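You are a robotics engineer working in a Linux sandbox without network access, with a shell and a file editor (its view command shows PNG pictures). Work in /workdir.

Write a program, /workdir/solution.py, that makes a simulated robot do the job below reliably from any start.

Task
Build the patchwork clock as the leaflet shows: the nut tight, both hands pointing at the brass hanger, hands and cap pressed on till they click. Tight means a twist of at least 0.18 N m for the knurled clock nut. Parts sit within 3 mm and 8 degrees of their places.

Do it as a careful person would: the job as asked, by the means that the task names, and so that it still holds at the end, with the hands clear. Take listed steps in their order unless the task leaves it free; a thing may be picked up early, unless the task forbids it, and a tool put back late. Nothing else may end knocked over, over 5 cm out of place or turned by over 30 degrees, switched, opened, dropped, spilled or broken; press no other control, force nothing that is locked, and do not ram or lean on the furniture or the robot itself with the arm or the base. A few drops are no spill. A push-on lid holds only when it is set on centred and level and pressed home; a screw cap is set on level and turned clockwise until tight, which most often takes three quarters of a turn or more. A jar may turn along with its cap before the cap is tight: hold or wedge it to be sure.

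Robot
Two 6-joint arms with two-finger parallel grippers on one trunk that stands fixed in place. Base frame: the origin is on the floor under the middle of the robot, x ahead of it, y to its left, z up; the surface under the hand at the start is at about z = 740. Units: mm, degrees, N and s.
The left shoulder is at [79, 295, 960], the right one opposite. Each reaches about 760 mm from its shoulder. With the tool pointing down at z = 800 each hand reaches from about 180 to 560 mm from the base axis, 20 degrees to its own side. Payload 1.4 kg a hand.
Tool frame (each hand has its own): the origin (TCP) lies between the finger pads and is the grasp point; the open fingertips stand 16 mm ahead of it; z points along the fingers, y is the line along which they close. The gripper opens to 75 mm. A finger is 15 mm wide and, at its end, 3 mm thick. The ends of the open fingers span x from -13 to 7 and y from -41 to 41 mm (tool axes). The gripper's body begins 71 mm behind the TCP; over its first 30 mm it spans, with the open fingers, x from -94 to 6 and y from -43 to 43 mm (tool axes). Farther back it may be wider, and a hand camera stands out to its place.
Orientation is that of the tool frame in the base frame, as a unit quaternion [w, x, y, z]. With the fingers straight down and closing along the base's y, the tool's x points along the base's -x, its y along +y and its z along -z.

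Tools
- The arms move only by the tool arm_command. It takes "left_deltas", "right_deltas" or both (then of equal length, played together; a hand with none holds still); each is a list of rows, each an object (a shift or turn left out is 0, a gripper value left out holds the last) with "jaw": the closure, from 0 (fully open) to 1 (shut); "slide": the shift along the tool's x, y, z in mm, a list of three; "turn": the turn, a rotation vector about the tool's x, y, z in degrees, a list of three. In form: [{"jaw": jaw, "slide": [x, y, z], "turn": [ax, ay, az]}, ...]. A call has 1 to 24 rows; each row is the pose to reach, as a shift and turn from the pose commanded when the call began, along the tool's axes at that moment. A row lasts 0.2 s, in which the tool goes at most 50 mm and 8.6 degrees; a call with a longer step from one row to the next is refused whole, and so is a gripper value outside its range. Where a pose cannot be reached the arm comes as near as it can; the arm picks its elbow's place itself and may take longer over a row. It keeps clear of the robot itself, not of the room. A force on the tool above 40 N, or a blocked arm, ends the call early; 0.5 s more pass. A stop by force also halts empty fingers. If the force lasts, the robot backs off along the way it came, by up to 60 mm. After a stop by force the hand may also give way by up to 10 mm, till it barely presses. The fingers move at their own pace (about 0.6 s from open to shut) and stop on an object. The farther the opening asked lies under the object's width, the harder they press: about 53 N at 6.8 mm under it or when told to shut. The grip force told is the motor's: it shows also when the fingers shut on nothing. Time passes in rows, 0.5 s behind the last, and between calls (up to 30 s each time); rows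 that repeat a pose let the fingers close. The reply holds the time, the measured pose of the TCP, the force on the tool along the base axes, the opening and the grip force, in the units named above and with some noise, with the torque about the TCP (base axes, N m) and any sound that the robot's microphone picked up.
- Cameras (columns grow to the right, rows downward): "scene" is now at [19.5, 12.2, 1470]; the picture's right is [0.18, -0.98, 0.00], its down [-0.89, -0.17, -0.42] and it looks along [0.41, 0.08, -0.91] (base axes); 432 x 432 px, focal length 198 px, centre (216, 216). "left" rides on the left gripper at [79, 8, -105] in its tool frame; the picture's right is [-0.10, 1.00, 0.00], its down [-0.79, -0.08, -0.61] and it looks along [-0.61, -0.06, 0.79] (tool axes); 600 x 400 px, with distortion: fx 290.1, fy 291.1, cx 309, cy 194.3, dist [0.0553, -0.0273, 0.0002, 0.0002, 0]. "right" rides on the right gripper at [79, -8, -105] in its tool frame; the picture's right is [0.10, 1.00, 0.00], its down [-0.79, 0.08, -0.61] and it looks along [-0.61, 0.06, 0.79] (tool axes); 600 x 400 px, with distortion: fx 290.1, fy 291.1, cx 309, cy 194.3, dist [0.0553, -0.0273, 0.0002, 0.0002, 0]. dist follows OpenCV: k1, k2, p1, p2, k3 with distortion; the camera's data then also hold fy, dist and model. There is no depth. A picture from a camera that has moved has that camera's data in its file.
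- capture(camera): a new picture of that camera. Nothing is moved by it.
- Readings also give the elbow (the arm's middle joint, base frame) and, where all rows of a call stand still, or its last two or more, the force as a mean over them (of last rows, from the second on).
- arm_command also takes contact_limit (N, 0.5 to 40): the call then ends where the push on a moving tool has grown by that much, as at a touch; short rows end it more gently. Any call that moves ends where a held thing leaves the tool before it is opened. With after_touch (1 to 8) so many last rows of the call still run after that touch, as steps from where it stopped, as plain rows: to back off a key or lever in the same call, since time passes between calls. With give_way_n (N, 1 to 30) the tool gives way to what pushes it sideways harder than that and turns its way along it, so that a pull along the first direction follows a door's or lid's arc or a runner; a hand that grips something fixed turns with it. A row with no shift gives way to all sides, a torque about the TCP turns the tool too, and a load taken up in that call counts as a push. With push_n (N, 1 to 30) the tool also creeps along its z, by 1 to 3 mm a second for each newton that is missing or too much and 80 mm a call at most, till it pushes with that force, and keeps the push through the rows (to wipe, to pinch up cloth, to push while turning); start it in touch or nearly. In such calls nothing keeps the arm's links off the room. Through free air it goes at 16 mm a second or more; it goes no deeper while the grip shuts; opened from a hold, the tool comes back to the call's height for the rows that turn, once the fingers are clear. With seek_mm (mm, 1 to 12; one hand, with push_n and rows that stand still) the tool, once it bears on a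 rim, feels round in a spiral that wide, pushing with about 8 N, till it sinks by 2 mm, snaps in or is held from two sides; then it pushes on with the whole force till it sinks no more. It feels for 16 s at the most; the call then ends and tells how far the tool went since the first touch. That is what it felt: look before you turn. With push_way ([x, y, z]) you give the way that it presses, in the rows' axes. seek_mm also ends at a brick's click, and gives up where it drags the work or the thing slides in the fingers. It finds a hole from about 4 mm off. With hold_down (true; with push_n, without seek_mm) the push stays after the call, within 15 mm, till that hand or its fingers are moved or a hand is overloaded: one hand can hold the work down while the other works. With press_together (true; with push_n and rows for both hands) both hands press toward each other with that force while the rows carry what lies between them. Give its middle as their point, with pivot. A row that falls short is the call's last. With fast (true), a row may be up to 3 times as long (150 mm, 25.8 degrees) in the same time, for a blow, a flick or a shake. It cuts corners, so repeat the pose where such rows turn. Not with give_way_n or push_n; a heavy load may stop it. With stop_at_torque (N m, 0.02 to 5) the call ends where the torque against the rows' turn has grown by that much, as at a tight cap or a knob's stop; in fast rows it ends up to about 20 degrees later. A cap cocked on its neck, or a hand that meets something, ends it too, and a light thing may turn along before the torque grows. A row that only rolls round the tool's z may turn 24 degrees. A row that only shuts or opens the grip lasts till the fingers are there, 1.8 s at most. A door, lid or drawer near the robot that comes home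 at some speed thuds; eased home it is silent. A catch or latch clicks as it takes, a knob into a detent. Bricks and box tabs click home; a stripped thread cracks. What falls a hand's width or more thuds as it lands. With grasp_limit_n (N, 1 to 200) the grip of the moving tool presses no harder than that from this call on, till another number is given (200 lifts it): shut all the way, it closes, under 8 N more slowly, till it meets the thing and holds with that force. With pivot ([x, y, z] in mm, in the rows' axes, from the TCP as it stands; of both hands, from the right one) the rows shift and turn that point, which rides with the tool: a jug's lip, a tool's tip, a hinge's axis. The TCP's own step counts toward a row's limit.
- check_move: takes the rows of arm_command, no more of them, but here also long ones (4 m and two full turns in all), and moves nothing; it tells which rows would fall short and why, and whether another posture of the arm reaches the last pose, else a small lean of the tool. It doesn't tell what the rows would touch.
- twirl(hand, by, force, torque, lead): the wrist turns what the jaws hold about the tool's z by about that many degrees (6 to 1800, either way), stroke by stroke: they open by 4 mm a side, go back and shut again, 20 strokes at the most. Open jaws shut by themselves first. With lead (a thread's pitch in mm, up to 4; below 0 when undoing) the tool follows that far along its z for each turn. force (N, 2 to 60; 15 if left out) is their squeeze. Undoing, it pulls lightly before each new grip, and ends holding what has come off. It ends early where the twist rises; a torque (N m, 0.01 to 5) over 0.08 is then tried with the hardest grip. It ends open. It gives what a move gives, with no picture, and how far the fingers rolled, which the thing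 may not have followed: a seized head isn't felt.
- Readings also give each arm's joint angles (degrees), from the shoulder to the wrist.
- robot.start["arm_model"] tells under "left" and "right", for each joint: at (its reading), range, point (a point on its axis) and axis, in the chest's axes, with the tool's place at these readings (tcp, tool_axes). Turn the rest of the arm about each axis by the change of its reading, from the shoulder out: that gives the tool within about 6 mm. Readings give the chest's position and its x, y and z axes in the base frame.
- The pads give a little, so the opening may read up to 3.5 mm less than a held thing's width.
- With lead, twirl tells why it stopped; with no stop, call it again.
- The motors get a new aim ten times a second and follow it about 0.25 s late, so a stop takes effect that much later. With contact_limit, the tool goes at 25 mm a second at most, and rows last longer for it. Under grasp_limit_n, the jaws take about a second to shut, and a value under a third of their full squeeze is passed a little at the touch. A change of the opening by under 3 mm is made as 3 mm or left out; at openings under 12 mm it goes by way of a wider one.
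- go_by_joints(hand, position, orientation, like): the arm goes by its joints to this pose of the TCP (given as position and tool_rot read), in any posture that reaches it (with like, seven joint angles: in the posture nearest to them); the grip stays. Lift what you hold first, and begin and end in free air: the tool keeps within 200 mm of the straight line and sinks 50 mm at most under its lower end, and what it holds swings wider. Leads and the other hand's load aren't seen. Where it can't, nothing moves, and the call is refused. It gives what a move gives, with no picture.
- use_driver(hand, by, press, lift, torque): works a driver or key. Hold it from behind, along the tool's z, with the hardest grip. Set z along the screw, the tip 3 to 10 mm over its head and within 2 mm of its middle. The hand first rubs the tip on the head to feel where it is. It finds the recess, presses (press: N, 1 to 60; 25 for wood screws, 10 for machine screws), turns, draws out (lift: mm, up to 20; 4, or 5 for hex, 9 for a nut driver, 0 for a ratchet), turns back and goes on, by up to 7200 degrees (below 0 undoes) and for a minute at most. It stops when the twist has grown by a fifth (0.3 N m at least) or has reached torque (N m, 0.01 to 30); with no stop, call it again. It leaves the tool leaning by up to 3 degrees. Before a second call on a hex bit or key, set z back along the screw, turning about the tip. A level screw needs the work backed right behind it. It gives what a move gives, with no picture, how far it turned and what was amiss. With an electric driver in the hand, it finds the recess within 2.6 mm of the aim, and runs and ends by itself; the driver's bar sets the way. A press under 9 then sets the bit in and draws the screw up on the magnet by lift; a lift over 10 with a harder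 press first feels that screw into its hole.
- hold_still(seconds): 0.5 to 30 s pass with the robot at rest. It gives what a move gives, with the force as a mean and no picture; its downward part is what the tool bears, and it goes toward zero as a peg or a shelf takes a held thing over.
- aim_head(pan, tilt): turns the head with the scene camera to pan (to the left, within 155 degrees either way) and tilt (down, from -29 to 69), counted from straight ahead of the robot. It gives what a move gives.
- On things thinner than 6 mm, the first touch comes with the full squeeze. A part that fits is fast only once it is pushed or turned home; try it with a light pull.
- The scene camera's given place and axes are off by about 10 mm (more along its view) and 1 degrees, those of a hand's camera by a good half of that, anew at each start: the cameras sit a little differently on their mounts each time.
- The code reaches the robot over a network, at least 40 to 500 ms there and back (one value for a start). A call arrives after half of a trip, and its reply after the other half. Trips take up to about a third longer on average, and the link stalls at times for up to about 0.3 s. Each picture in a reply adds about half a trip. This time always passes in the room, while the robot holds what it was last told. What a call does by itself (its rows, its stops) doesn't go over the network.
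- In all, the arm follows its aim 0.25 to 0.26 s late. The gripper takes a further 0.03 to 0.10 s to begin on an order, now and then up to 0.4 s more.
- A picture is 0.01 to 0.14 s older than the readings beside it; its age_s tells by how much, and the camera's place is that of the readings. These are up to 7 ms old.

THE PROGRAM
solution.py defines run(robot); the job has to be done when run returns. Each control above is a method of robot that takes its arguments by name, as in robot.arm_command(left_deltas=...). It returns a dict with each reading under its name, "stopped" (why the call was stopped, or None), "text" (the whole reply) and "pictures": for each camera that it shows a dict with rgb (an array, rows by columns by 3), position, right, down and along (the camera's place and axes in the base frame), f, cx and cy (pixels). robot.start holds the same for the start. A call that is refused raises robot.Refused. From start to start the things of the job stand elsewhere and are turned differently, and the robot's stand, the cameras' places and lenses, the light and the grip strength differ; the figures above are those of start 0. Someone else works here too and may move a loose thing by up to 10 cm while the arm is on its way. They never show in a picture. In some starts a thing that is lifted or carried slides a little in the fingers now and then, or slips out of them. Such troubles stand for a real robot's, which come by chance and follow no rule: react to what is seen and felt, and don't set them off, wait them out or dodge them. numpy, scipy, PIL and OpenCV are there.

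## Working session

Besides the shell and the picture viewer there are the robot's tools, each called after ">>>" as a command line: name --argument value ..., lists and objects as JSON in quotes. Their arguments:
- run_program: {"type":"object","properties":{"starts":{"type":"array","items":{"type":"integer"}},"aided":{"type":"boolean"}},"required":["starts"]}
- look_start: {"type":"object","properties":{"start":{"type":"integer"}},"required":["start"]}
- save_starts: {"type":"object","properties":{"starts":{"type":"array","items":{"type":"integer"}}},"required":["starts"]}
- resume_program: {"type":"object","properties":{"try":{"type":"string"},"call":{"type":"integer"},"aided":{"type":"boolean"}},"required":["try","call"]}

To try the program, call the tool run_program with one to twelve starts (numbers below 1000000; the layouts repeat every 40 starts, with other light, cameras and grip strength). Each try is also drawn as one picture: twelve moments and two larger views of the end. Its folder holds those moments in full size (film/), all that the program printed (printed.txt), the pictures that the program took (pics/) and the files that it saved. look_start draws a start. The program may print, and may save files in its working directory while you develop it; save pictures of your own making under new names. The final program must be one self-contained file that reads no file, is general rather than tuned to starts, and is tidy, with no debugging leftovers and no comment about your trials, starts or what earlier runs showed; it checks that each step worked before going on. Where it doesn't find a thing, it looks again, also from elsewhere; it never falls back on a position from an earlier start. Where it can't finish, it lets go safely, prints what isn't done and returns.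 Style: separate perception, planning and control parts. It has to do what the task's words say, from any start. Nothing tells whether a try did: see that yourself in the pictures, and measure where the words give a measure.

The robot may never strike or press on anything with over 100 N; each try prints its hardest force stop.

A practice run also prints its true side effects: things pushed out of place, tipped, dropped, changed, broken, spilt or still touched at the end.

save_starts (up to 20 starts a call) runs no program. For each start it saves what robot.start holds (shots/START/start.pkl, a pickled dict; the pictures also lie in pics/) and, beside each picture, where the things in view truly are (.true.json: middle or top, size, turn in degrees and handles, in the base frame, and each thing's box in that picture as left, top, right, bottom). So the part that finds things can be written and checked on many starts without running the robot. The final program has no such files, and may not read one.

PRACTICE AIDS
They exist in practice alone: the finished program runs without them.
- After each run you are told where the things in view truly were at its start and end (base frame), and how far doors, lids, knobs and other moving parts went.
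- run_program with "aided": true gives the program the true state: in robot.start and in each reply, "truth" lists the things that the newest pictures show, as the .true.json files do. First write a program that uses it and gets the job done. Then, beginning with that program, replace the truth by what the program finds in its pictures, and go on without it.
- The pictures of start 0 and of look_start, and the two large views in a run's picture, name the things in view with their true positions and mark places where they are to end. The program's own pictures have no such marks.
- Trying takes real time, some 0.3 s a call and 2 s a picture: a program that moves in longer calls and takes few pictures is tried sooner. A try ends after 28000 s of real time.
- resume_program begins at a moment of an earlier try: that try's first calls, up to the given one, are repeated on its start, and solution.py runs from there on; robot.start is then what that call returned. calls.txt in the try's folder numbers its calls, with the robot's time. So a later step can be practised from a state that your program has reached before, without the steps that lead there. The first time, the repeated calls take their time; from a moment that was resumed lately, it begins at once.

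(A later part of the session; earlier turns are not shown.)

```bash
cd /workdir && sed -n 340,700p src/c_perception.py
```

```text
def hanger_votes(view, plate):
    """For each of the twelve hours of a plate's pose, how much brass shows beyond the rim."""
    points = np.array([[x, y, -2] for x in (104, 109, 114, 119) for y in (-7, 7)])
    uv = view.project(plate(np.array([points @ seat.R.T for seat in PETAL_SEATS])))
    seen = view.inside(uv) & ~view.covered(view.hidden([plate(PLATE_DISC)]), uv)
    return ((2 * sample(view.likeness("brass"), uv) - 1) * seen).mean(1)


def nearest_hour(plate, yaw):
    """A plate's pose, turned by whole hours to point as nearly as it can in a given direction."""
    return plate @ level_pose([0, 0, 0], 30 * round(wrap(yaw - plate.yaw) / 30))


def plate_in_views(views, expected, built):
    """The plate near its expected pose, turned as the hanger shows or else as expected; None if it is not there."""
    fits = [(view, fit) for view in views for fit in [find_plate(view, expected.p, 130, built)] if fit]
    if not fits:
        return None
    plate = nearest_hour(max(fits, key=lambda sighting: sighting[1].points)[1].pose, expected.yaw)
    votes = sum(hanger_votes(view, nearest_hour(fit.pose, plate.yaw)) for view, fit in fits) + 0.5 * np.eye(12)[0]
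    return plate @ Pose(R=PETAL_SEATS[votes.argmax()].R)


def fit_fingers(views, nominal):
    """The camera's pose on the tool, from where the two fingers show in its pictures."""
    a, b = FINGER_EDGES[:-1], FINGER_EDGES[1:]
    counts = np.array([5, 5, 16, 4, 4, 8, 5, 8])
    points = np.vstack([np.linspace(p, q, 2 * n + 1)[1::2] for p, q, n in zip(a, b, counts)])
    along = np.repeat(b - a, counts, axis=0)
    blacks = [view.likeness("black") for view in views]

    def outline(view, mount):
        to_camera = mount.inverse()
        uv, ahead = (np.vstack([view.lens(to_camera(f)) for f in finger_points(p, view.opening)])
                     for p in (points, points + 0.01 * along))
        tangent = (ahead - uv) / np.linalg.norm(ahead - uv, axis=1, keepdims=True)
        return uv, np.c_[tangent[:, 1], -tangent[:, 0]] * np.repeat([1, -1], len(points))[:, None]

    def contrast(mount):
        total = 0.0
        for view, black in zip(views, soft):
            uv, normals = outline(view, mount)
            total += (sample(black, (uv - 3 * normals)[None]) - sample(black, (uv + 3 * normals)[None])).sum()
        return total

    soft = [cv2.GaussianBlur(black, (0, 0), 2.5) for black in blacks]
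    grid = np.arange(-15, 16, 3.0)
    mount = max((nominal.shifted([x, y, z]) for x in grid for y in grid for z in grid), key=contrast)
    spread = np.array([6, 6, 6, 0.5, 0.5, 0.5])
    for reach in (7, 3, 2):
        matches = []
        for view, black in zip(views, blacks):
            uv, normals = outline(view, mount)
            shift, clear = find_edges(view, black, uv, normals, reach)
            matches.append((uv + normals * shift[:, None], normals * clear[:, None]))

        def misfit(x):
            trial = nominal.nudged(x[:6])
            errors = [((outline(view, trial)[0] - edges) * normals).sum(1) + x[6] * normals.any(1)
                      for view, (edges, normals) in zip(views, matches)]
            return np.r_[np.concatenate(errors), 0.5 * x[:6] / spread, x[6]]
        found = least_squares(misfit, np.r_[nominal.step_to(mount), 0], loss="cauchy", f_scale=reach / 5)
        mount = nominal.nudged(found.x[:6])
    return mount


def blobs(mask, least):
    """The pixels (column, row) of each connected patch of at least so many."""
    count, labels, stats, _ = cv2.connectedComponentsWithStats(mask.astype(np.uint8))
    for label in range(1, count):
        left, top, width, height, area = stats[label]
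        if area >= least:
            yield np.argwhere(labels[top:top + height, left:left + width] == label)[:, ::-1] + [left, top]


def patch_pose(view, kind, pixels, height):
    """The level pose in which a part lying at this height best explains a patch of pixels."""
    spots = view.on_plane(pixels, height + (1.5 if kind.colour == "black" else kind.height / 2))[:, :2]
    middle = spots.mean(0)
    if kind.is_round:
        return [level_pose([*middle, height], 0)]
    axis = np.linalg.eigh(np.cov((spots - middle).T))[1][:, 1]
    if kind.is_petal:
        return [level_pose([*(middle - 3.8 * rot_z(yaw)[:2, 0]), height], yaw)
                for yaw in bearing(axis) + np.array([0, 180, 30, 210, -30, 150])]
    poses = []
    for way in (axis, -axis):
        end = ((spots - middle) @ way).min()
        poses.append(level_pose([*(middle + way * (end + 10)), height], bearing(way)))
    return poses


class Patch:
    """Connected pixels of one colour, cut out of a picture together with their surroundings."""

    BORDER = 40

    def __init__(self, view, pixels, hidden):
        self.view, self.middle, self.area = view, pixels.mean(0), len(pixels)
        self.corner = np.maximum(pixels.min(0) - self.BORDER, 0)
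        (left, top), (right, bottom) = self.corner, pixels.max(0) + self.BORDER
        self.open = ~hidden[top:bottom, left:right]
        self.mask = np.zeros_like(self.open)
        self.mask[pixels[:, 1] - top, pixels[:, 0] - left] = True

    def overlap(self, solids):
        """Intersection over union of the patch and the outline of some solids."""
        model = fill_hulls([self.view.project(solid) - self.corner for solid in solids], self.mask.shape) > 0
        model &= self.open
        return np.count_nonzero(model & self.mask) / np.count_nonzero(model | self.mask)

    def share_of(self, kind, spot):
        """The patch's size over that of a part lying level at a spot."""
        return self.area / max(self.view.mask(kind.at(Pose(spot - UP * kind.height / 2))).sum(), 1)


def colour_mask(view, kind, hidden):
    """The open pixels of a part's colour, with the white stripes and dots of a petal's pattern filled in."""
    mask = ((view.likeness(kind.colour) > 0.5) & ~hidden).astype(np.uint8)
    width = int(np.clip(7 * view.fx / (view.camera.p[2] - TABLE_HEIGHT), 5, 17)) | 1 if kind.is_petal else 1
    return (cv2.morphologyEx(mask, cv2.MORPH_CLOSE, np.ones((width, width))) > 0) & ~hidden


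def find_tape(views):
    """The pose, with y along it and x away from the robot, of a long yellow strip on the table; None if none shows."""
    strips = []
    for view in views:
        for pixels in blobs(colour_mask(view, PETALS[PETAL_COLOURS.index("yellow")], view.hidden()), 100):
            spots = view.on_plane(pixels, TABLE_HEIGHT)[:, :2]
            spots = spots[np.linalg.norm(spots - view.camera.p[:2], axis=1) < 300]
            if len(spots) > 100:
                width, length = np.sqrt(12 * abs(np.linalg.eigvalsh(np.cov(spots.T))))
                strips += [spots] if width < 24 and length > 100 else []
    if not strips:
        return None
    *along, x, y = cv2.fitLine(np.vstack(strips).astype(np.float32), cv2.DIST_HUBER, 0, 0.01, 0.01).ravel()
    return level_pose([x, y, TABLE_HEIGHT], bearing(along) % 180 - 90)


def find_parts(view, kind, height, wanted, behind=()):
    """Every fit of this kind of part lying level at the given height, at places that wanted(point) accepts."""
    hidden = view.hidden(behind)
    if kind is MEDALLION:
        candidates = (view.hsv[..., 2] < 0.75 * cv2.blur(view.hsv[..., 2], (15, 15))) & ~hidden
    else:
        candidates = colour_mask(view, kind, hidden)
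    features_at = part_features(view, kind, hidden)
    fits = []
    for pixels in blobs(candidates, 4 if kind is MEDALLION else 12):
        spot = view.on_plane(pixels.mean(0), height + kind.height)[0]
        if not wanted(spot):
            continue
        if kind is MEDALLION:
            start = level_pose(spot - UP * kind.height, 0)
            hole = view.mask([start(cylinder(kind.hole, kind.height, kind.height))]).sum()
            if not 0.25 * hole < len(pixels) < 2.0 * hole:
                continue
        else:
            patch = Patch(view, pixels, hidden)
            if not 0.3 < patch.share_of(kind, spot) < 2.5:
                continue
            start = max(patch_pose(view, kind, pixels, height), key=lambda pose: patch.overlap(kind.at(pose)))
        spread = [10, 10, kind.depth_spread, 0.3, 0.3, 0.1 if kind.is_round else 30]
        fit = fit_outlines(view, features_at, start, spread, (8, 4, 2, 2) if kind.is_petal else (5, 3, 2))
        if kind is not MEDALLION and patch.overlap(kind.at(fit.pose)) < 0.5:
            continue
        if fit.agreement > (0.7 if kind is MEDALLION else 0.45) and fit.visible > 0.45 and abs(fit.pose.p[2] - height) < 8:
            fits.append(fit)
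    return fits


def crossing(patches):
    """The point nearest to the rays through some patches, and by how far it misses the farthest."""
    rays = [patch.view.rays(patch.middle)[0] for patch in patches]
    across = np.array([np.eye(3) - np.outer(ray, ray) / (ray @ ray) for ray in rays])
    origins = np.array([patch.view.camera.p for patch in patches])
    point = np.linalg.solve(across.sum(0) + 1e-6 * np.eye(3), np.einsum("nij,nj->i", across, origins))
    return point, np.linalg.norm(np.einsum("nij,nj->ni", across, point - origins), axis=1).max()


def fit_patches(kind, patches, point):
    """The pose, at any tilt, in which a part near a point best explains its patches, and how well it does."""
    def score(pose):
        solids = kind.at(pose)
        sunk = max(TABLE_HEIGHT - 2 - min(solid[:, 2].min() for solid in solids), 0)
        return np.mean([patch.overlap(solids) for patch in patches]) - 0.01 * sunk - 0.0003 * pose.tilt

    def improved(pose):
        for size in (4.0, 2.0, 1.0, 0.5):
            steps = np.vstack([np.eye(6), -np.eye(6)]) * [size, size, size, 3 * size, 3 * size, 3 * size]
            for _ in range(10):
                trial = max([pose] + [pose.nudged(step) for step in steps], key=score)
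                if trial is pose:
                    break
                pose = trial
        return pose

    tilts = [np.eye(3)] + [from_rotvec(tilt * rot_z(way)[:, 0]) for tilt in (20, 40, 60, 85) for way in range(0, 360, 45)]
    turns = [tilt @ rot_z(yaw) for tilt in tilts for yaw in range(0, 360, 360 if kind.is_round else 20)]
    starts = sorted((Pose(point - R @ kind.middle, R) for R in turns), key=score)
    views = [patch.view for patch in patches]
    fits = [fit_in_views(views, kind, improved(start)) for start in starts[-8:]]
    return max((((agreement + score(pose)) / 2, pose) for agreement, pose in fits), key=lambda fit: fit[0])


def fit_in_views(views, kind, pose):
    """Refines a pose by the part's outlines in several pictures; also gives how well they agree with it."""
    camera_noise = np.diag(np.square([1.5, 1.5, 1.5, 1, 1, 1]))
    for spread in ([5, 5, 5, 12, 12, 12], [3, 3, 3, 6, 6, 6]):
        fits = [fit_part(view, kind, pose, spread, (), (6, 4, 2)) for view in views]
        fits = [fit for fit in fits if fit.visible > 0.5]
        weights = [fit.agreement ** 4 * np.linalg.inv(np.linalg.inv(fit.information + 1e-4 * np.eye(6)) + camera_noise)
                   for fit in fits]
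        pull = sum((weight @ pose.step_to(fit.pose) for weight, fit in zip(weights, fits)), np.zeros(6))
        pose = pose.nudged(np.linalg.solve(sum(weights) + 0.002 * np.eye(6), pull))
    return sum(fit.agreement for fit in fits) / (len(fits) + 0.3), pose


def shows_slot(view, kind, pose):
    """From 1 to -1: whether the picture shows the dark slot in the underside of a petal, where it should."""
    facing = pose.R[:, 2] @ unit(pose.p - view.camera.p)
    uv = view.project(pose([[[x, y, 0] for x in range(-3, 12, 2)] for y in np.arange(-8, 8.1, 1)]))
    if not kind.is_petal or facing < 0.3 or not view.inside(uv).all() or view.covered(view.hidden(), uv).any():
        return 0.0
    across = np.percentile(sample(view.hsv[..., 2], uv), 70, axis=1)
    return float(2 * ramp(1 - across[4:-4].min() / min(across[:4].max(), across[-4:].max()), 0.33, 0.2) - 1)


def right_side_up(views, kind, pose, likely_up):
    """A pose or its overturned twin: as a petal's slot tells, or else the one that is nearer to what is likely."""
    twin = kind.overturned(pose)
    votes = sum(shows_slot(view, kind, pose) - shows_slot(view, kind, twin) for view in views)
    return pose if votes + 0.5 * pose.R[:, 2] @ likely_up > 0 else twin


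def find_strays(views, kind, known, plate):
    """Poses, the likeliest first, of parts that lie anyhow, from pictures of one place taken from several sides.

    known: the solids of things that look alike but are accounted for.
    """
    patches = []
    for view in views:
        hidden = view.hidden(known)
        patches.append([Patch(view, pixels, hidden) for pixels in blobs(colour_mask(view, kind, hidden), 12)])
    found, tried = [], []
    for these, those in itertools.combinations(patches, 2):
        for pair in itertools.product(these, those):
            point, miss = crossing(pair)
            on_plate = flat_distance(point, plate.p) < PLATE_RADIUS + kind.radius
            if (miss > 6 or not -8 < point[2] - TABLE_HEIGHT < (85 if on_plate else kind.height + 14)
                    or any(np.linalg.norm(point - other) < 12 for other in tried)
                    or not all(0.25 < patch.share_of(kind, point) < 2.2 for patch in pair)):
                continue
            tried.append(point)
            nearest = [min(some, key=lambda p: np.linalg.norm(p.view.project(point) - p.middle))
                       for some in patches if some]
            found.append(fit_patches(kind, [p for p in nearest if p in pair or crossing([*pair, p])[1] < 9], point))
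    poses = []
    for score, pose in sorted(found, key=lambda f: -f[0]):
        if score > 0.55 and all(np.linalg.norm(pose(kind.middle) - other(kind.middle)) > 12 for other in poses):
            poses.append(pose)
    return poses


class Sighting:
    """The fits of one kind of part at one place on the table, from several pictures."""

    def __init__(self, kind):
        self.kind, self.weights, self.poses, self.slants = kind, [], [], []

    def add(self, view, fit):
        sight = fit.pose.p - view.camera.p
        self.weights.append((fit.agreement * fit.visible) ** 2 * 300 / np.linalg.norm(sight))
        self.slants.append(sight[:2] / -sight[2])
        self.poses.append(Pose(view.camera.p + sight * (TABLE_HEIGHT - view.camera.p[2]) / sight[2], fit.pose.R))

    @property
    def pose(self):
        best = self.poses[np.argmax(self.weights)]
        return level_pose(best.p, best.yaw)

    @property
    def is_sure(self):
        """Whether it showed well from different sides, and lies at the table's height by its parallax."""
        slants = self.slants - np.mean(self.slants, axis=0)
        parallax, drift = np.square(slants).sum(), (slants * [pose.p[:2] for pose in self.poses]).sum()
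        return sum(self.weights) > 0.5 and parallax > 0.01 and abs(drift) < 10 * parallax


def gather_sightings(views, kinds, plate, behind):
    """The parts that the pictures show on the table, the surest first; behind(kind): solids that may hide them."""
    sightings = []
    for view, kind in itertools.product(views, kinds):
        def wanted(point):
            return (np.linalg.norm(point - view.camera.p) < 620 and point[0] < 850 and abs(point[1]) < 720
                    and flat_distance(point, plate.p) > PLATE_RADIUS - 10)

        for fit in find_parts(view, kind, TABLE_HEIGHT, wanted, behind(kind)):
            same = [seen for seen in sightings if seen.kind is kind and flat_distance(seen.pose.p, fit.pose.p) < 18]
            if not same:
                same = [Sighting(kind)]
                sightings += same
            same[0].add(view, fit)
    return sorted(sightings, key=lambda seen: (not seen.is_sure, -sum(seen.weights)))


def calibrate(arms, sightings):
    """Each arm's kinematics and the plate's pose, from (arm, view, fit) sightings of the level plate.

    Also gives the sightings that agree with these; the others date from before or after the plate was moved.
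    """
    def terms_of(arm, view, fit):
        lever = np.eye(6)
        lever[:3, 3:] = np.radians(np.cross(np.eye(3), fit.pose.p - view.camera.p).T)
        arm_noise = np.diag(np.square([0.6, 0.6, 0.6, 0.12, 0.12, 0.12]))
        noise = np.linalg.inv(fit.information + 1e-3 * np.eye(6)) * 4 + lever @ arm_noise @ lever.T
        return arm, view.reading, view.tool.inverse() @ fit.pose, np.linalg.inv(np.linalg.cholesky(noise))

    def models(x):
        return [Kinematics(arm.side, Kinematics.USUAL_OFFSETS + Kinematics.OFFSET_SPREADS * deviations)
                for arm, deviations in zip(arms, x[3:].reshape(-1, 6))]

    def misses(x, terms):
        level, kin = level_pose([x[0], x[1], FACE_HEIGHT], x[2]), dict(zip(arms, models(x)))
        return [level.step_to(kin[arm].forward(reading + kin[arm].offsets) @ seen) for arm, reading, seen, _ in terms]

    def misfit(x):
        return np.concatenate([term[3] @ miss for term, miss in zip(terms, misses(x, terms))] + [x[3:]])

    x = np.zeros(3 + 6 * len(arms))
    while sightings:
        terms = [terms_of(*sighting) for sighting in sightings]
        x[:3] = np.r_[np.median([fit.pose.p[:2] for _, _, fit in sightings], axis=0), sightings[0][2].pose.yaw]
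        x = least_squares(misfit, x, loss="soft_l1", f_scale=2).x
        off = np.linalg.norm(np.array(misses(x, terms))[:, :2], axis=1)
        if off.max() < 7:
            break
        sightings = [sighting for sighting, miss in zip(sightings, off) if miss < max(7, 0.8 * off.max())]
    return models(x), level_pose([x[0], x[1], FACE_HEIGHT], x[2]), sightings
```

```bash
cd /workdir && sed -n 1,310p src/d_planning.py
```

```text
# ======================================================================== planning

HOVER = 42.0            # height from which a part or a seat is looked at before going down to it
SIGHT_LINES = np.array([[-0.33, 0, 0.944], [-0.3, -0.4, 0.866], [-0.3, 0.4, 0.866]])    # from the camera past the fingers
NUT_GRIP_HEIGHT = 22.3  # of the fingertips over the plate while they turn the nut
PRESS_REACH = 390.0     # out to here an arm is stiff enough to press hard and to work on the shaft
SAFE_Y = 395.0          # farther to the side than this, and than the parts, there may be a wall or a rail
HARDEST_PUSH = 38       # N, just short of the force at which the robot stops
PARKED = [0, -20, 15, 65, 0, 0]                 # joints of the left arm, out of the way above its own half
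LOOKOUTS = [[-15, 21, -9, 74, 1, 50], [-52, 36, -10, 62, 44, 74], [-40, 13, 14, 68, 45, 72], [-19, 28, 2, 70, 39, 50],
            [-5, -5, 19, 73, 10, 11], [-6, 6, 32, 66, 13, -4], [-4, 12, 8, 55, 30, -65], [-4, 4, 5, 73, 25, -64],
            [-20, 23, 1, 66, -32, -93], [-4, 9, 11, 46, 11, -10]]       # and from which it sees all of that half
RELAY_COST = 14.0       # what setting a part down and gripping it anew is worth, in the units of a stance's cost


class Part:
    """A loose part and where it was last seen."""

    def __init__(self, kind, pose):
        self.kind, self.pose = kind, pose

    @property
    def on_table(self):
        return self.pose.p[2] < TABLE_HEIGHT + 6 and self.pose.tilt < 4


class Heights:
    """A map of how high things stand, each grown sideways by a margin."""

    CELL = 2.0

    def __init__(self, solids, margin):
        self.grid = np.full((500, 900), TABLE_HEIGHT, np.float32)
        for solid in sorted(solids, key=lambda s: s[:, 2].max()):
            outline, top = cv2.convexHull(self.cells(solid)[:, ::-1].astype(np.int32)), float(solid[:, 2].max())
            cv2.fillConvexPoly(self.grid, outline, top)
            cv2.polylines(self.grid, [outline], True, top, max(int(2 * margin / self.CELL), 1))

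    def cells(self, points):
        return np.clip(np.round(points[:, :2] / self.CELL).astype(int) + [0, 450], 0, [499, 899])

    def clearance(self, points):
        return float((points[:, 2] - self.grid[tuple(self.cells(points).T)]).min())


class Scene:
    """What is known of the table: the plate, the parts built onto it, and the loose parts."""

    def __init__(self):
        self.plate = None
        self.built = []
        self.fast = set()                               # the kinds that are screwed tight or have clicked home
        self.skews = {}                                 # by how many degrees each hand is seen to miss the hanger
        self.loose = []
        self.blocked = []                               # stances that the robot's body is in the way of
        self.setbacks = []                              # stances in which something went wrong
        self.spread = np.zeros((0, 3))                  # where things have been seen: there is table around them
        self.tape = None                                # the pose of the yellow tape along the table's front edge

    @property
    def level_plate(self):
        return level_pose([*self.plate.p[:2], FACE_HEIGHT], self.plate.yaw)

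    @property
    def safe_x(self):
        """How far out the tool may cross the table without nearing the leaflet behind the plate."""
        return 440.0 if self.plate is None else self.plate.p[0] + 60

    def safe_y(self, kin):
        """How far to its own side an arm is sure to have room."""
        return float(np.max(70 - kin.sign * self.spread[:, 1], initial=SAFE_Y))

    def plate_solids(self, bare=False):
        if self.plate is None:
            return []
        on_it = [] if bare else RIBS + [solid for kind, seat in self.built for solid in kind.at(seat)]
        return [self.level_plate(solid) for solid in [PLATE_DISC, HANGER, *SHAFT, *on_it]]

    def solids(self, without=(), bare=False):
        return self.plate_solids(bare) + [s for p in self.loose if p not in without for s in p.kind.at(p.pose)]

    def screens(self, plate, kind, pose, eye):
        """The solids on a plate that may hide from an eye some of the outline of a part in this pose."""
        level = plate.inverse()(pose.p)[2]
        if not kind.is_petal:
            solids = [cylinder(radius, level + kind.height, top, 12) for radius, top in SHAFT_STEPS
                      if top > level + kind.height]
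            solids += [solid for other, seat in self.built for solid in other.at(seat)
                       if other is not kind and (seat.p[2] > level + 3 or other.colour == kind.colour)]
        else:
            solids = SHAFT + [solid for other, seat in self.built for solid in other.at(seat) if not other.is_petal
                              or level < 13 and flat_distance(plate(seat.p), eye) < flat_distance(pose.p, eye) - 4]
        return [plate(solid) for solid in solids]

    def missing(self, kind):
        """How many parts of a kind are unaccounted for."""
        return kind.count - sum(part.kind is kind for part in self.loose) - sum(k is kind for k, _ in self.built)

    def free_seats(self, kind):
        return [seat for seat in SEATS[kind] if all(seat is not taken for _, taken in self.built)]

    def unfinished(self):
        """The kinds that are not yet in place and, where they should be, fast."""
        return [kind for kind in KINDS if self.free_seats(kind) or (kind in FASTENERS and kind not in self.fast)]

    def doubtful(self):
        """The built parts that could still come off or be set right: the petals, or else the last on the shaft."""
        on_shaft = [(kind, seat) for kind, seat in self.built if not kind.is_petal]
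        return on_shaft[-1:] or list(self.built)

    def decoys(self, kind):
        """The solids on the table against which this kind's outline does not show."""
        return [self.tape(solid) for solid in TAPE] if self.tape and kind.colour == "yellow" else []

    def alike(self, kind):
        """The solids of the known things that have this kind's colour."""
        placed = [(k, self.level_plate @ seat) for k, seat in self.built] + [(p.kind, p.pose) for p in self.loose]
        fixed = [self.level_plate(solid) for solid in (HANGER, *SHAFT)] + self.decoys(kind)
        return fixed + [solid for k, pose in placed if k.colour == kind.colour for solid in k.at(pose)]

    def free_spots(self, part, reserved=()):
        """Places between the things seen on the table that leave room around this part and the reserved places."""
        front = self.tape(self.tape.inverse()(self.spread) * [0, 1, 0] + [36, 0, 0]) if self.tape else self.spread
        hull = cv2.convexHull(np.vstack([self.spread, front])[:, :2].astype(np.float32))
        spots = []
        for x in np.arange(250.0, self.safe_x + 60, 20):
            for y in np.arange(-420.0, 480, 20):
                room = min([flat_distance((x, y), other.pose.p) - other.kind.radius
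                            for other in self.loose if other is not part]
                           + [flat_distance((x, y), place) - PLATE_RADIUS - 20 for place in (self.plate.p, *reserved)]
                           + [flat_distance((x, y), self.plate(HANGER.mean(0))) - 20]) - part.kind.radius
                if room > 12 and cv2.pointPolygonTest(hull, (x, y), True) > (part.kind.radius - 30):
                    spots.append((np.array([x, y, TABLE_HEIGHT]), room))
        return spots


def body_clearance(kin, q):
    """Roughly how far the hand is from being held off by the robot's platform or by the foot of its own arm."""
    centres = kin.as_read(q - kin.offsets)(HAND_SPHERES[:, :3])
    beyond = abs(centres - KEEP_OUT_MIDDLE) - KEEP_OUT_HALF_SIZE
    platform = np.linalg.norm(np.maximum(beyond, 0), axis=1) + np.minimum(beyond.max(1), 0)
    foot = np.hypot(np.linalg.norm((centres - kin.base)[:, :2], axis=1), np.maximum(centres[:, 2] - 975, 0))
    return float(min((platform - HAND_SPHERES[:, 3]).min(), (foot - HAND_SPHERES[:, 4]).min()))


def sideways(kin, q):
    """How far to the arm's own side its hand or the bulk of its wrist reaches."""
    tool, joints, _ = kin.chain(q)
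    return float(max((-kin.sign * tool(HAND_CORNERS)[:, 1]).max(), (-kin.sign * joints[3:, 1]).max() + 55))


def overhang(scene, kin, q, place):
    """How far a hand that works at a place sticks out to where something may stand; to the side it counts more."""
    ahead = kin.forward(q)(HAND_CORNERS)[:, 0].max() - max(scene.safe_x + 90, place[0] + 45)
    return max(ahead, 0) + 3 * max(sideways(kin, q) - max(scene.safe_y(kin), abs(place[1]) + 45), 0)


def screening(eye, point):
    """By how much the line from an eye to a point comes too near to the robot's platform."""
    return max(PLATFORM_FRONT + 15 - np.interp(PLATFORM_HEIGHTS, [point[2], eye[2]], [point[0], eye[0]]).min(), 0)


class Grip:
    """The tool's pose in a part's frame; the tool leans about the closing line, which lies in the part's plane.

    line: the middle, the bearing and the length of that line; tips: their height over the part's underside;
    exact: whether the grip serves to fit the part; short: by how much the middles of the pads stop short of the line.
    """

    def __init__(self, line, lean, tips=0.0, exact=True, short=0.0):
        middle, across, self.span = line
        self.lean, self.tips, self.exact = lean, tips, exact
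        self.opening = min(self.span + 14, FULL_OPENING)
        leaning = rot_y(-lean) @ TOOL_DOWN
        self.tool = level_pose([*middle, 0], across - 90) @ Pose(self.offset(leaning), leaning).shifted([-short, 0, 0])

    def offset(self, leaning):
        pad = PAD_OUTLINE @ leaning.T
        lowest, chord = pad[:, 2].argmin(), 5.0 if self.span > 30 else 3.5
        ends = [np.interp(pad[lowest, 2] + chord, side[:, 2], side[:, 0]) for side in (pad[lowest::-1], pad[lowest:])]
        return [-np.mean(ends), 0, self.tips - pad[lowest, 2]]


class Pinch(Grip):
    """A grip from any side, with the ends of the pads at a height in the part, for a part that lies anyhow."""

    def offset(self, leaning):
        return UP * self.tips - leaning @ [-0.5, 0, 11.5]


def closing_lines(kind):
    """The lines along which the fingers can close on a part: those that serve to fit it, and the others."""
    if kind.is_round:
        return [((0, 0), 90, 2 * kind.radius)], []
    if kind.is_hand:
        return ([((0, 0), way + skew, 18.0) for way in (90, -90) for skew in (0, -20, 20)],
                [((0, 0), way + skew, 18.0) for way in (0, 180) for skew in (-45, -22, 0, 22, 45)])
    crosswise = [((-3.2, 5.6), 24, 57.5), ((14.9, 1.0), 75, 36.3)]
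    return ([((0, 0), way, 58.9) for way in (0, 180)],
            [((x, y * side), way + across * side, span)
             for (x, y), across, span in crosswise for side in (1, -1) for way in (0, 180)])


def grips_of(kind):
    """To be fitted, a petal is held by its top half, so that the inner finger stays clear of its neighbours."""
    best, others = closing_lines(kind)
    grips = [Grip(line, lean, 2.0, False) for line in others for lean in (-25, -15, 0, 25, 35, 40, 45)]
    for line, lean in itertools.product(best, range(-25, 46, 5)):
        if kind.is_petal:
            grips.append(Grip(line, lean, *((5.3, True) if 15 <= lean <= 35 else (2.0, False))))
        else:
            grips.append(Grip(line, lean))
    return grips


def far_grips_of(kind):
    """Rough grips for the very end of an arm's reach; the part turns to fit the pads as they close."""
    narrow_end = [((-17, 0), way, 20.0) for way in (90, -90)] if kind.is_petal else []
    return [Grip((middle, across + skew, span), 47, 2.0 * kind.is_petal, False, short)
            for middle, across, span in sum(closing_lines(kind), narrow_end) for skew in (0, -8, 8, -16, 16)
            for short in (0, 4)]


GRIPS = {kind: grips_of(kind) for kind in KINDS}
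FAR_GRIPS = {kind: far_grips_of(kind) for kind in KINDS}
PINCHES = {kind: [Pinch(line, lean, kind.height / 2, False) for line in sum(closing_lines(kind), [])
                  for lean in range(-180, 180, 10)] for kind in KINDS}


class Stance:
    """An arm with a grip on a part in a given pose. Its cost is infinite where the arm can't do that."""

    def __init__(self, scene, arm, kind, pose, grip):
        self.arm, self.pose, self.grip = arm, pose, grip
        self.tool = pose @ grip.tool
        self.cost = np.inf
        lean, slope = -np.degrees(np.arcsin(np.clip(self.tool.R[2, :2], -1, 1)))
        across = max(pose.p[1] * arm.kin.sign - 120, 0)
        if self.tool.R[2, 2] > -0.6 or abs(slope) > 40 or across > 50:
            return
        self.q = arm.kin.inverse(self.tool)
        if arm.kin.margin(self.q) < 5:
            return
        above = arm.kin.inverse(self.tool.raised(15))
        if arm.kin.margin(above) < 4:
            return
        self.cramp = max(20 - min(body_clearance(arm.kin, q) for q in (self.q, above)), 0)
        if self.cramp > 28 or any(arm is other.arm and np.linalg.norm(self.tool.step_to(other.tool)) < 2
                                  for other in scene.blocked):
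            return
        screened = screening(self.hover(arm.mount.p), pose.p - [min(kind.radius, 30), 0, 0])
        setbacks = sum(arm is other.arm and np.linalg.norm(self.tool.step_to(other.tool)) < 14 for other in scene.setbacks)
        stretch = max(flat_distance(pose.p, arm.kin.base) - PRESS_REACH, 0) * (pose.p[2] > FACE_HEIGHT + 8)
        blade_hidden = kind.is_hand * (2 if grip.tool.R[0, 0] < 0 else 8 * abs(grip.tool.R[1, 0]))
        self.cost = (0.2 * abs(lean - (20 if kind.is_petal else 5)) + 0.3 * abs(slope) + 0.01 * abs(self.q[5])
                     + 0.4 * max(14 - arm.kin.margin(self.q), 0) + 0.5 * max(-36 - self.q[2], 0) + 0.1 * stretch
                     + 0.6 * screened + 0.5 * overhang(scene, arm.kin, self.q, pose.p) + 0.1 * across
                     + 0.03 * self.cramp ** 2 + 5 * setbacks + (blade_hidden if grip.exact else 3))

    @property
    def hover(self):
        return self.tool.shifted([min(self.cramp, 25), 0, HOVER])

    def is_clear(self, heights, opening):
        fingers = np.vstack(finger_points(FINGER_CLOUD, opening))
        return heights.clearance(self.tool(fingers)) > -2 and heights.clearance(self.tool(BODY_CLOUD)) > 6


def turns_of(kind, pose, step=15):
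    """The poses that are as good as this one."""
    return [pose @ level_pose([0, 0, 0], yaw) for yaw in range(0, 360, step)] if kind.is_round else [pose]


def stances(scene, arms, kind, poses, grips, heights, opening=None):
    found = [Stance(scene, arm, kind, pose, grip) for arm in arms for pose in poses for grip in grips]
    return sorted((s for s in found if s.cost < np.inf and s.is_clear(heights, opening or s.grip.opening)),
                  key=lambda s: s.cost)


def pick_stances(scene, arms, part, ignored=()):
    choices = [GRIPS, FAR_GRIPS] if part.on_table else [PINCHES]
    for (bare, margin), grips in itertools.product([(False, 3), (False, 0), (True, 0)], choices):
        heights = Heights(scene.solids([part, *ignored], bare), margin)
        found = stances(scene, arms, part.kind, turns_of(part.kind, part.pose), grips[part.kind], heights)
        if found:
            return found
    return []


def seat_stances(scene, arms, kind, seat):
    """Ways to hold a part at its seat. A petal that is out of level reach is canted, its near end first."""
    heights = Heights(scene.solids(bare=True), 1)
    grips = [grip for grip in GRIPS[kind] if grip.exact]
    pose = scene.level_plate @ seat
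    for cant in (0, 3, 6, 9) if kind.is_petal else (0,):
        poses = [pose @ Pose([0, 0, 29 * np.sin(np.radians(cant))], rot_y(-cant))] if cant else turns_of(kind, pose)
        found = stances(scene, arms, kind, poses, grips, heights, grips[0].span + 3)
        if found:
            return found
    return []


class Plan:
    """One carry: a part goes from a stance to its seat or, with no seat, to a better place on the table."""

    def __init__(self, part, start, end, seat, cost):
        self.part, self.start, self.end, self.seat, self.cost = part, start, end, seat, cost
```

```bash
cd /workdir && sed -n 310,620p src/d_planning.py
```

```text
def best_pair(starts, ends):
    cheapest = {}
    for end in ends:
        cheapest.setdefault((end.arm, end.grip), end)
    pairs = [(start, cheapest[start.arm, start.grip]) for start in starts if (start.arm, start.grip) in cheapest]
    return min(pairs, key=lambda pair: pair[0].cost + 2 * pair[1].cost, default=None)


def plan_relay(scene, part, starts, ends):
    """Where to set a part down so that one of the best grips for its seat can take it up."""
    def distinct(options, limit):
        chosen = {}
        for option in options:
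            chosen.setdefault((option.arm, option.grip), option)
        return list(chosen.values())[:limit]

    kind, heights = part.kind, Heights(scene.solids([part]), 8)
    ends = distinct([end for end in ends if end.cost < ends[0].cost + 3], 3)
    starts = distinct([start for start in starts if start.arm is ends[0].arm], 2) + distinct(starts, 3)

    def awkwardness(spot, room):
        return (sum(abs(flat_distance(spot, s.arm.kin.base) - 350) for s in (starts[-1], ends[0]))
                + 0.3 * flat_distance(spot, part.pose.p) - 3 * min(room, 45))

    best = None
    for count, (spot, _) in enumerate(sorted(scene.free_spots(part), key=lambda s: awkwardness(*s))[:150]):
        if best and count > 10:
            break
        poses = [level_pose(spot, yaw) for yaw in range(0, 360, 20) if flat_distance(spot, part.pose.p) > 15
                 or abs(wrap(yaw - part.pose.yaw)) > 25 and not kind.is_round]
        for group in [poses] if kind.is_round else [[pose] for pose in poses]:
            downs, ups = ([(Stance(scene, s.arm, kind, pose, s.grip), s) for s in side for pose in group]
                          for side in (starts, ends))
            downs, ups = ([(here.cost + there.cost, here, there) for here, there in side
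                           if here.cost < np.inf and here.is_clear(heights, here.grip.opening)]
                          for side in (downs, ups))
            if downs and ups:
                (down_cost, down, start), (up_cost, _, _) = (min(side, key=lambda o: o[0]) for side in (downs, ups))
                if best is None or down_cost + 2 * up_cost < best.cost:
                    best = Plan(part, start, down, None, down_cost + 2 * up_cost)
    return best


def plan_righting(scene, part, starts, reserved=()):
    """Where to set down a part that lies anyhow, turned as near to upright as the hand can lean."""
    kind, heights = part.kind, Heights(scene.solids([part]), 8)
    options = [(start.cost + 0.25 * abs(lean) + 0.4 * tilt + 0.6 * max(tilt - 35, 0), index, lean)
               for index, start in enumerate(starts) for lean in range(-35, 41, 5)
               for tilt in [abs(wrap(start.grip.lean - lean))]]
    spots = scene.free_spots(part, reserved)
    for cost, index, lean in sorted(options)[:40]:
        start = starts[index]
        arm, grip = start.arm, start.grip
        turned = Pose(R=rot_y(-lean) @ TOOL_DOWN @ grip.tool.R.T)
        pads = (turned @ grip.tool)(np.vstack(finger_points(PAD_OUTLINE, grip.span)))
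        turned = turned.raised(-np.vstack([pads, *kind.at(turned)])[:, 2].min())
        spots.sort(key=lambda s: abs(flat_distance(s[0], arm.kin.base) - 330) + 0.3 * flat_distance(s[0], part.pose.p)
                   - 3 * min(s[1], 45))
        poses = [level_pose(spot, yaw) @ turned for spot, _ in spots[:12] for yaw in range(0, 360, 30)]
        downs = stances(scene, [arm], kind, poses, [grip], heights)
        if downs:
            return Plan(part, start, downs[0], None, cost)
    return None


def plan_clearing(scene, arms, part):
    """A carry that takes away a neighbour which keeps the hand from a part."""
    near = [other for other in scene.loose if other is not part and flat_distance(other.pose.p, part.pose.p) < 190]
    for others in [[other] for other in near] + list(itertools.combinations(near, 2)):
        for stance in pick_stances(scene, arms, part, others)[:1]:
            return plan_righting(scene, others[0], pick_stances(scene, arms, others[0]), [stance.tool(PALM.mean(0))])
    return None


def plan_carry(scene, arms, parts, seats):
    """The next carry for these alike parts and their free seats; None if there is no way."""
    starts = {part: pick_stances(scene, arms, part) for part in parts}
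    for part in parts:
        if not starts[part]:
            plan = plan_clearing(scene, arms, part)
        else:
            plan = None if part.on_table else plan_righting(scene, part, starts[part])
        if plan:
            return plan
    parts = [part for part in parts if part.on_table]
    if not parts:
        return None
    ends = {seat: seat_stances(scene, arms, parts[0].kind, seat) for seat in seats}
    options = []
    for part in filter(starts.get, parts):
        for seat in filter(ends.get, seats):
            relay_cost = starts[part][0].cost + 2 * ends[seat][0].cost + RELAY_COST
            options.append((relay_cost - 2 * ends[seat][0].cost, part, seat, None))
            pair = best_pair(starts[part], ends[seat])
            if pair:
                options.append((pair[0].cost + 2 * (pair[1].cost - ends[seat][0].cost), part, seat, pair))

    def with_the_rest(option):
        rest = [other[0] for other in options if other[1] is not option[1] and other[2] is not option[2]]
        return 1.01 * option[0] + min(rest, default=0)

    for cost, part, seat, pair in sorted(options, key=with_the_rest):
        plan = Plan(part, *pair, seat, cost) if pair else plan_relay(scene, part, starts[part], ends[seat])
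        if plan:
            return plan
    return next(filter(None, (plan_righting(scene, part, starts[part]) for part in parts)), None)


def plan_shift(scene, arms):
    """A better place for a plate that is hard to reach or crowds a part, and the parts to clear away first."""
    now = scene.level_plate
    parts = [(part, np.vstack(part.kind.at(part.pose))[:, :2]) for part in scene.loose if part.on_table]
    hanger = now.R[:2, 0] * 108

    def crowded(place, gap):
        return [part for part, points in parts
                if np.linalg.norm(points - place, axis=1).min() < PLATE_RADIUS + gap
                or np.linalg.norm(points - place - hanger, axis=1).min() < 12 + gap]

    stuck, petals_left = crowded(now.p[:2], 2), scene.unfinished()[0].is_petal

    def cost(place, gap=12):
        stretch = min(flat_distance(place, arm.kin.base) for arm in arms) - PRESS_REACH
        remoteness = max(place[0] - 470, 320 - place[0], abs(place[1]) - 250, 0 if petals_left else stretch, 0)
        crowding = sum(60 + 3 * max(PLATE_RADIUS - flat_distance(place, part.pose.p), 0) if part in stuck else 25
                       for part in crowded(place, gap))
        return remoteness + crowding + 0.15 * flat_distance(place, now.p)

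    if cost(now.p[:2], 2) < 22:
        return None, []
    best = min((now.p[:2] + [x, y] for x in range(-120, 81, 5) for y in range(-160, 161, 10) if np.hypot(x, y) >= 20),
               key=cost)
    if cost(best) > cost(now.p[:2], 2) - 15:
        return None, []
    return np.r_[best, FACE_HEIGHT], [part for part in crowded(best, 12) if part not in stuck]


def plan_slide(scene, arms, place):
    """The stance from which the plate can be slid to a place, held by its shaft or by the medallion on it."""
    span, tips = (2 * SHAFT_STEPS[-1][0], 18.0) if scene.free_seats(MEDALLION) else (2 * MEDALLION.radius, 15.0)
    heights, options = Heights([solid for kind, seat in scene.built if kind.is_hand
                                for solid in kind.at(scene.level_plate @ seat)], 2), []
    for arm, lean, pose in itertools.product(arms, range(-20, 41, 10), turns_of(NUT, scene.level_plate, 30)):
        grip = Grip(((0, 0), 90, span), lean, tips)
        pair = [Stance(scene, arm, NUT, at, grip) for at in (pose, Pose(place, pose.R))]
        if pair[0].is_clear(heights, grip.opening):
            options.append((pair[0].cost + pair[1].cost, pair[0]))
    cost, start = min(options, key=lambda option: option[0])
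    return start if cost < np.inf else None


def plan_pull(scene, arms, part):
    """An arm, its pose with the shut fingertips on a part that is too far out to grip, and the shift to draw that in.

    Rolled onto its side, the hand can lean out farther than it does to grip. The tips hook over the far edge if they can.
    """
    kind, place, options = part.kind, part.pose.p, []
    cloud, heights = gripper_cloud(0), Heights(scene.solids([part]), 4)
    arms = [arm for arm in arms if part.on_table and flat_distance(place, arm.kin.base) > 560]
    for arm, lean, roll, swing in itertools.product(arms, (45, 50, 55, 60), range(-110, 111, 10), range(-40, 41, 20)):
        out = rot_z(bearing(place - arm.kin.base) + swing)
        R, shift = out @ rot_y(-lean) @ rot_z(roll) @ TOOL_DOWN, -70 * out[:, 0]
        if flat_distance(place + shift, scene.plate.p) < PLATE_RADIUS + kind.radius + 5:
            continue
        for beyond in ((kind.solids[0] @ part.pose.R.T @ out[:, 0]).max() + 5, 3):
            tool = Pose(place + beyond * out[:, 0] + UP * kind.height - R @ FINGERTIP, R)
            q = arm.kin.inverse(tool)
            if min(arm.kin.margin(q), arm.kin.margin(arm.kin.inverse(tool.raised(16)))) > 4:
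                clearance = min(heights.clearance(tool.shifted(share * shift)(cloud)) for share in (0, 0.5, 1))
                cost = (overhang(scene, arm.kin, q, place) + 0.5 * lean + 0.1 * abs(swing) + 25 * (beyond == 3)
                        + 0.1 * tool(BODY_CLOUD)[:, 0].max() - 0.5 * min(tool(BODY_CLOUD)[:, 2].min(), TABLE_HEIGHT + 35))
                options += [(cost, (arm, tool, shift))] if clearance > 4 else []
    return min(options, key=lambda option: option[0])[1] if options else None


def plan_press(scene, arms, kind):
    """The stance in which both fingertips stand on top of a part on the shaft, on either side of the shaft."""
    def cost(stance):
        command = stance.q + stance.arm.wind_up(FINGERTIP, -HARDEST_PUSH * UP, q=stance.q)
        return stance.cost + abs(stance.grip.lean) + 0.5 * max(10 - body_clearance(stance.arm.kin, command), 0)

    span = 2.0 if kind is CAP else 2 * kind.hole + 3
    grips = [Grip(((0, 0), 90, span), lean, kind.height) for lean in (-5, 0, 5, 10)]
    found = stances(scene, arms, kind, turns_of(NUT, scene.level_plate @ SEATS[kind][0]), grips,
                    Heights([s for part in scene.loose for s in part.kind.at(part.pose)], 3), span)
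    return min(found, key=cost, default=None)


def plan_strokes(scene, arms):
    """The stance from which the nut can be turned clockwise the farthest, and by how many degrees."""
    heights, best = Heights(scene.solids(bare=True), 1), (-np.inf, None, 0)
    seat = scene.level_plate.raised(NUT_GRIP_HEIGHT)
    for arm, grip in itertools.product(arms, GRIPS[NUT]):
        ring = [Stance(scene, arm, NUT, seat @ level_pose([0, 0, 0], -yaw), grip) for yaw in range(0, 360, 10)]
        good = [s.cost < 25 and s.cramp < 8 and arm.kin.margin(s.q) > 9 and s.is_clear(heights, 40) for s in ring]
        for first in np.flatnonzero(good):
            run = [ring[first]]
            while len(run) < 19 and good[(first + len(run)) % 36]:
                if abs(ring[(first + len(run)) % 36].q - run[-1].q).max() > 25:
                    break
                run.append(ring[(first + len(run)) % 36])
            worth = 10 * len(run) - 2 * abs(grip.lean) - 2 * np.mean([stance.cost for stance in run])
            if worth > best[0] and len(run) > 3:
                best = (worth, run[0], 10 * (len(run) - 1))
    return best[1:]


class Search:
    """Where a seat's mouth may truly lie around the place at which it is seen, given the strokes that missed it.

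    clearance: by how much the mouth is wider than what goes into it, a side; span: how far out the strokes end.
    """

    def __init__(self, clearance, span):
        steps = np.linspace(-3, 3, 41)
        self.spots = np.array([[x, y] for x in steps for y in steps])
        self.clearance, self.span = clearance, span
        self.odds = 1 / (1 + np.square(self.spots).sum(1) / 1.5) ** 3
        self.pull = 1.2                                 # the friction (N) that a stroke has to overcome
        self.start = self.end = None

    def passed(self, start, end):
        """How surely a stroke finds the mouth, for each place where it may lie."""
        stroke = (end - start)[:2]
        along = np.clip((self.spots - start[:2]) @ stroke / (stroke @ stroke + 1e-6), 0, 1)
        return ramp(self.clearance - np.linalg.norm(start[:2] + np.outer(along, stroke) - self.spots, axis=1), 0, 0.8)

    def next_stroke(self, here, handy):
        """The best shift from where the last stroke has ended; strokes along the handy way go the truest."""
        def promise(end):
            stroke = (end - here)[:2]
            return (self.odds @ self.passed(here, end)) * (1 + abs(stroke @ handy[:2]) / (np.linalg.norm(stroke) + 1))

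        if self.start is not None:
            self.odds *= 1 - 0.75 * self.passed(self.start, here)
            shortfall = (self.end - here)[:2] @ (self.end - self.start)[:2] / flat_distance(self.end, self.start)
            self.pull = np.clip(self.pull + 0.15 * shortfall, 0.4, 2.6)
        self.start, self.end = here, max((self.span * rot_z(angle)[:, 0] for angle in range(0, 360, 8)), key=promise)
        return (self.end - here)[:2]


def view_poses(scene, arm, target, distances, count):
    """Tool poses, with their joints, from which a point shows in the free upper part of the picture.

    For each distance, so many of those that look down on it the most steeply.
    """
    kin, chosen = arm.kin, []
    for distance in distances:
        found = []
        for lean, roll, aside, sight in itertools.product(range(-20, 51, 10), range(-90, 91, 30), range(-40, 41, 20),
                                                          SIGHT_LINES):
            R = rot_z(bearing(target - kin.base)) @ rot_x(aside) @ rot_y(-lean) @ rot_z(roll) @ TOOL_DOWN
            tool = Pose(target - R @ (distance * sight + arm.mount.p), R)
            slant = np.degrees(np.arccos(-R[2] @ sight))
            if slant > 60 or tool.p[2] < 865 or not 190 < tool.p[0] < scene.safe_x or kin.sign * tool.p[1] > 90:
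                continue
            q = kin.inverse(tool)
            if kin.margin(q) > 8 and body_clearance(kin, q) > 25 and sideways(kin, q) < scene.safe_y(kin):
                screened = screening(tool(arm.mount.p), target - [30, 0, 0])
                found.append((slant + 0.25 * abs(roll) + 0.3 * abs(aside) + 80 * abs(sight[1]) + screened, tool, q))
        chosen += [(tool, q) for _, tool, q in sorted(found, key=lambda f: f[0])[:count]]
    return chosen


def varied(poses, count, trait):
    """Of (tool, joints) pairs, the first and those that differ the most from it and from each other in a trait."""
    chosen = poses[:1]
    while len(chosen) < min(count, len(poses)):
        chosen.append(max(poses, key=lambda pose: min(np.linalg.norm(trait(*pose) - trait(*c)) for c in chosen)))
    return [tool for tool, _ in sorted(chosen, key=lambda pose: pose[1][5])]


def air_path(scene, arm, goal, load):
    """Joint waypoints to a tool pose that keep the gripper and the points of its load over everything, and inboard."""
    kin, start = arm.kin, arm.tool
    corners = [start, goal]
    if flat_distance(start.p, goal.p) > 110 or min(start.p[0], goal.p[0]) < 235:
        corners[1:1] = [pose.shifted([np.clip(x, 300, scene.safe_x) - x, 0, 0])
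                        for pose, x in ((pose, pose(FINGERTIP)[0]) for pose in (start, goal))]
    joints = [arm.q] + [kin.nearest(pose, FINGERTIP) for pose in corners[1:]]
    poses = []
    for a, b, qa, qb in zip(corners, corners[1:], joints, joints[1:]):
        steps = int(max(np.linalg.norm(a.p - b.p) / 20, abs(qb - qa).max() / 6)) + 1
        for share in np.linspace(0, 1, steps + 1)[bool(poses):]:
            pose = kin.forward(qa + (qb - qa) * share)
            poses.append(pose.shifted(a(FINGERTIP) + (b(FINGERTIP) - a(FINGERTIP)) * share - pose(FINGERTIP)))
    limit = max(scene.safe_y(kin), sideways(kin, joints[0]), sideways(kin, joints[-1]))
    poses = [pose.shifted([0, kin.sign * max(sideways(kin, kin.nearest(pose, FINGERTIP)) - limit, 0), 0]) for pose in poses]
    heights = Heights(scene.solids(), 22)
    cloud = np.vstack([gripper_cloud(arm.opening), *load])
    need = np.array([max(14 - heights.clearance(pose(cloud)), 0) for pose in poses])
    apart = abs(np.subtract.outer(np.arange(len(poses)), np.arange(len(poses))))
    lift = np.maximum(need - 12 * np.maximum(apart - 2, 0), 0).max(1)
    poses = ([poses[0].raised(h) for h in np.arange(8, lift[0], 8)] + [p.raised(h) for p, h in zip(poses, lift)]
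             + [poses[-1].raised(h) for h in np.arange(0, lift[-1], 8)[::-1]])
    return [kin.nearest(pose, FINGERTIP) for pose in poses]
```

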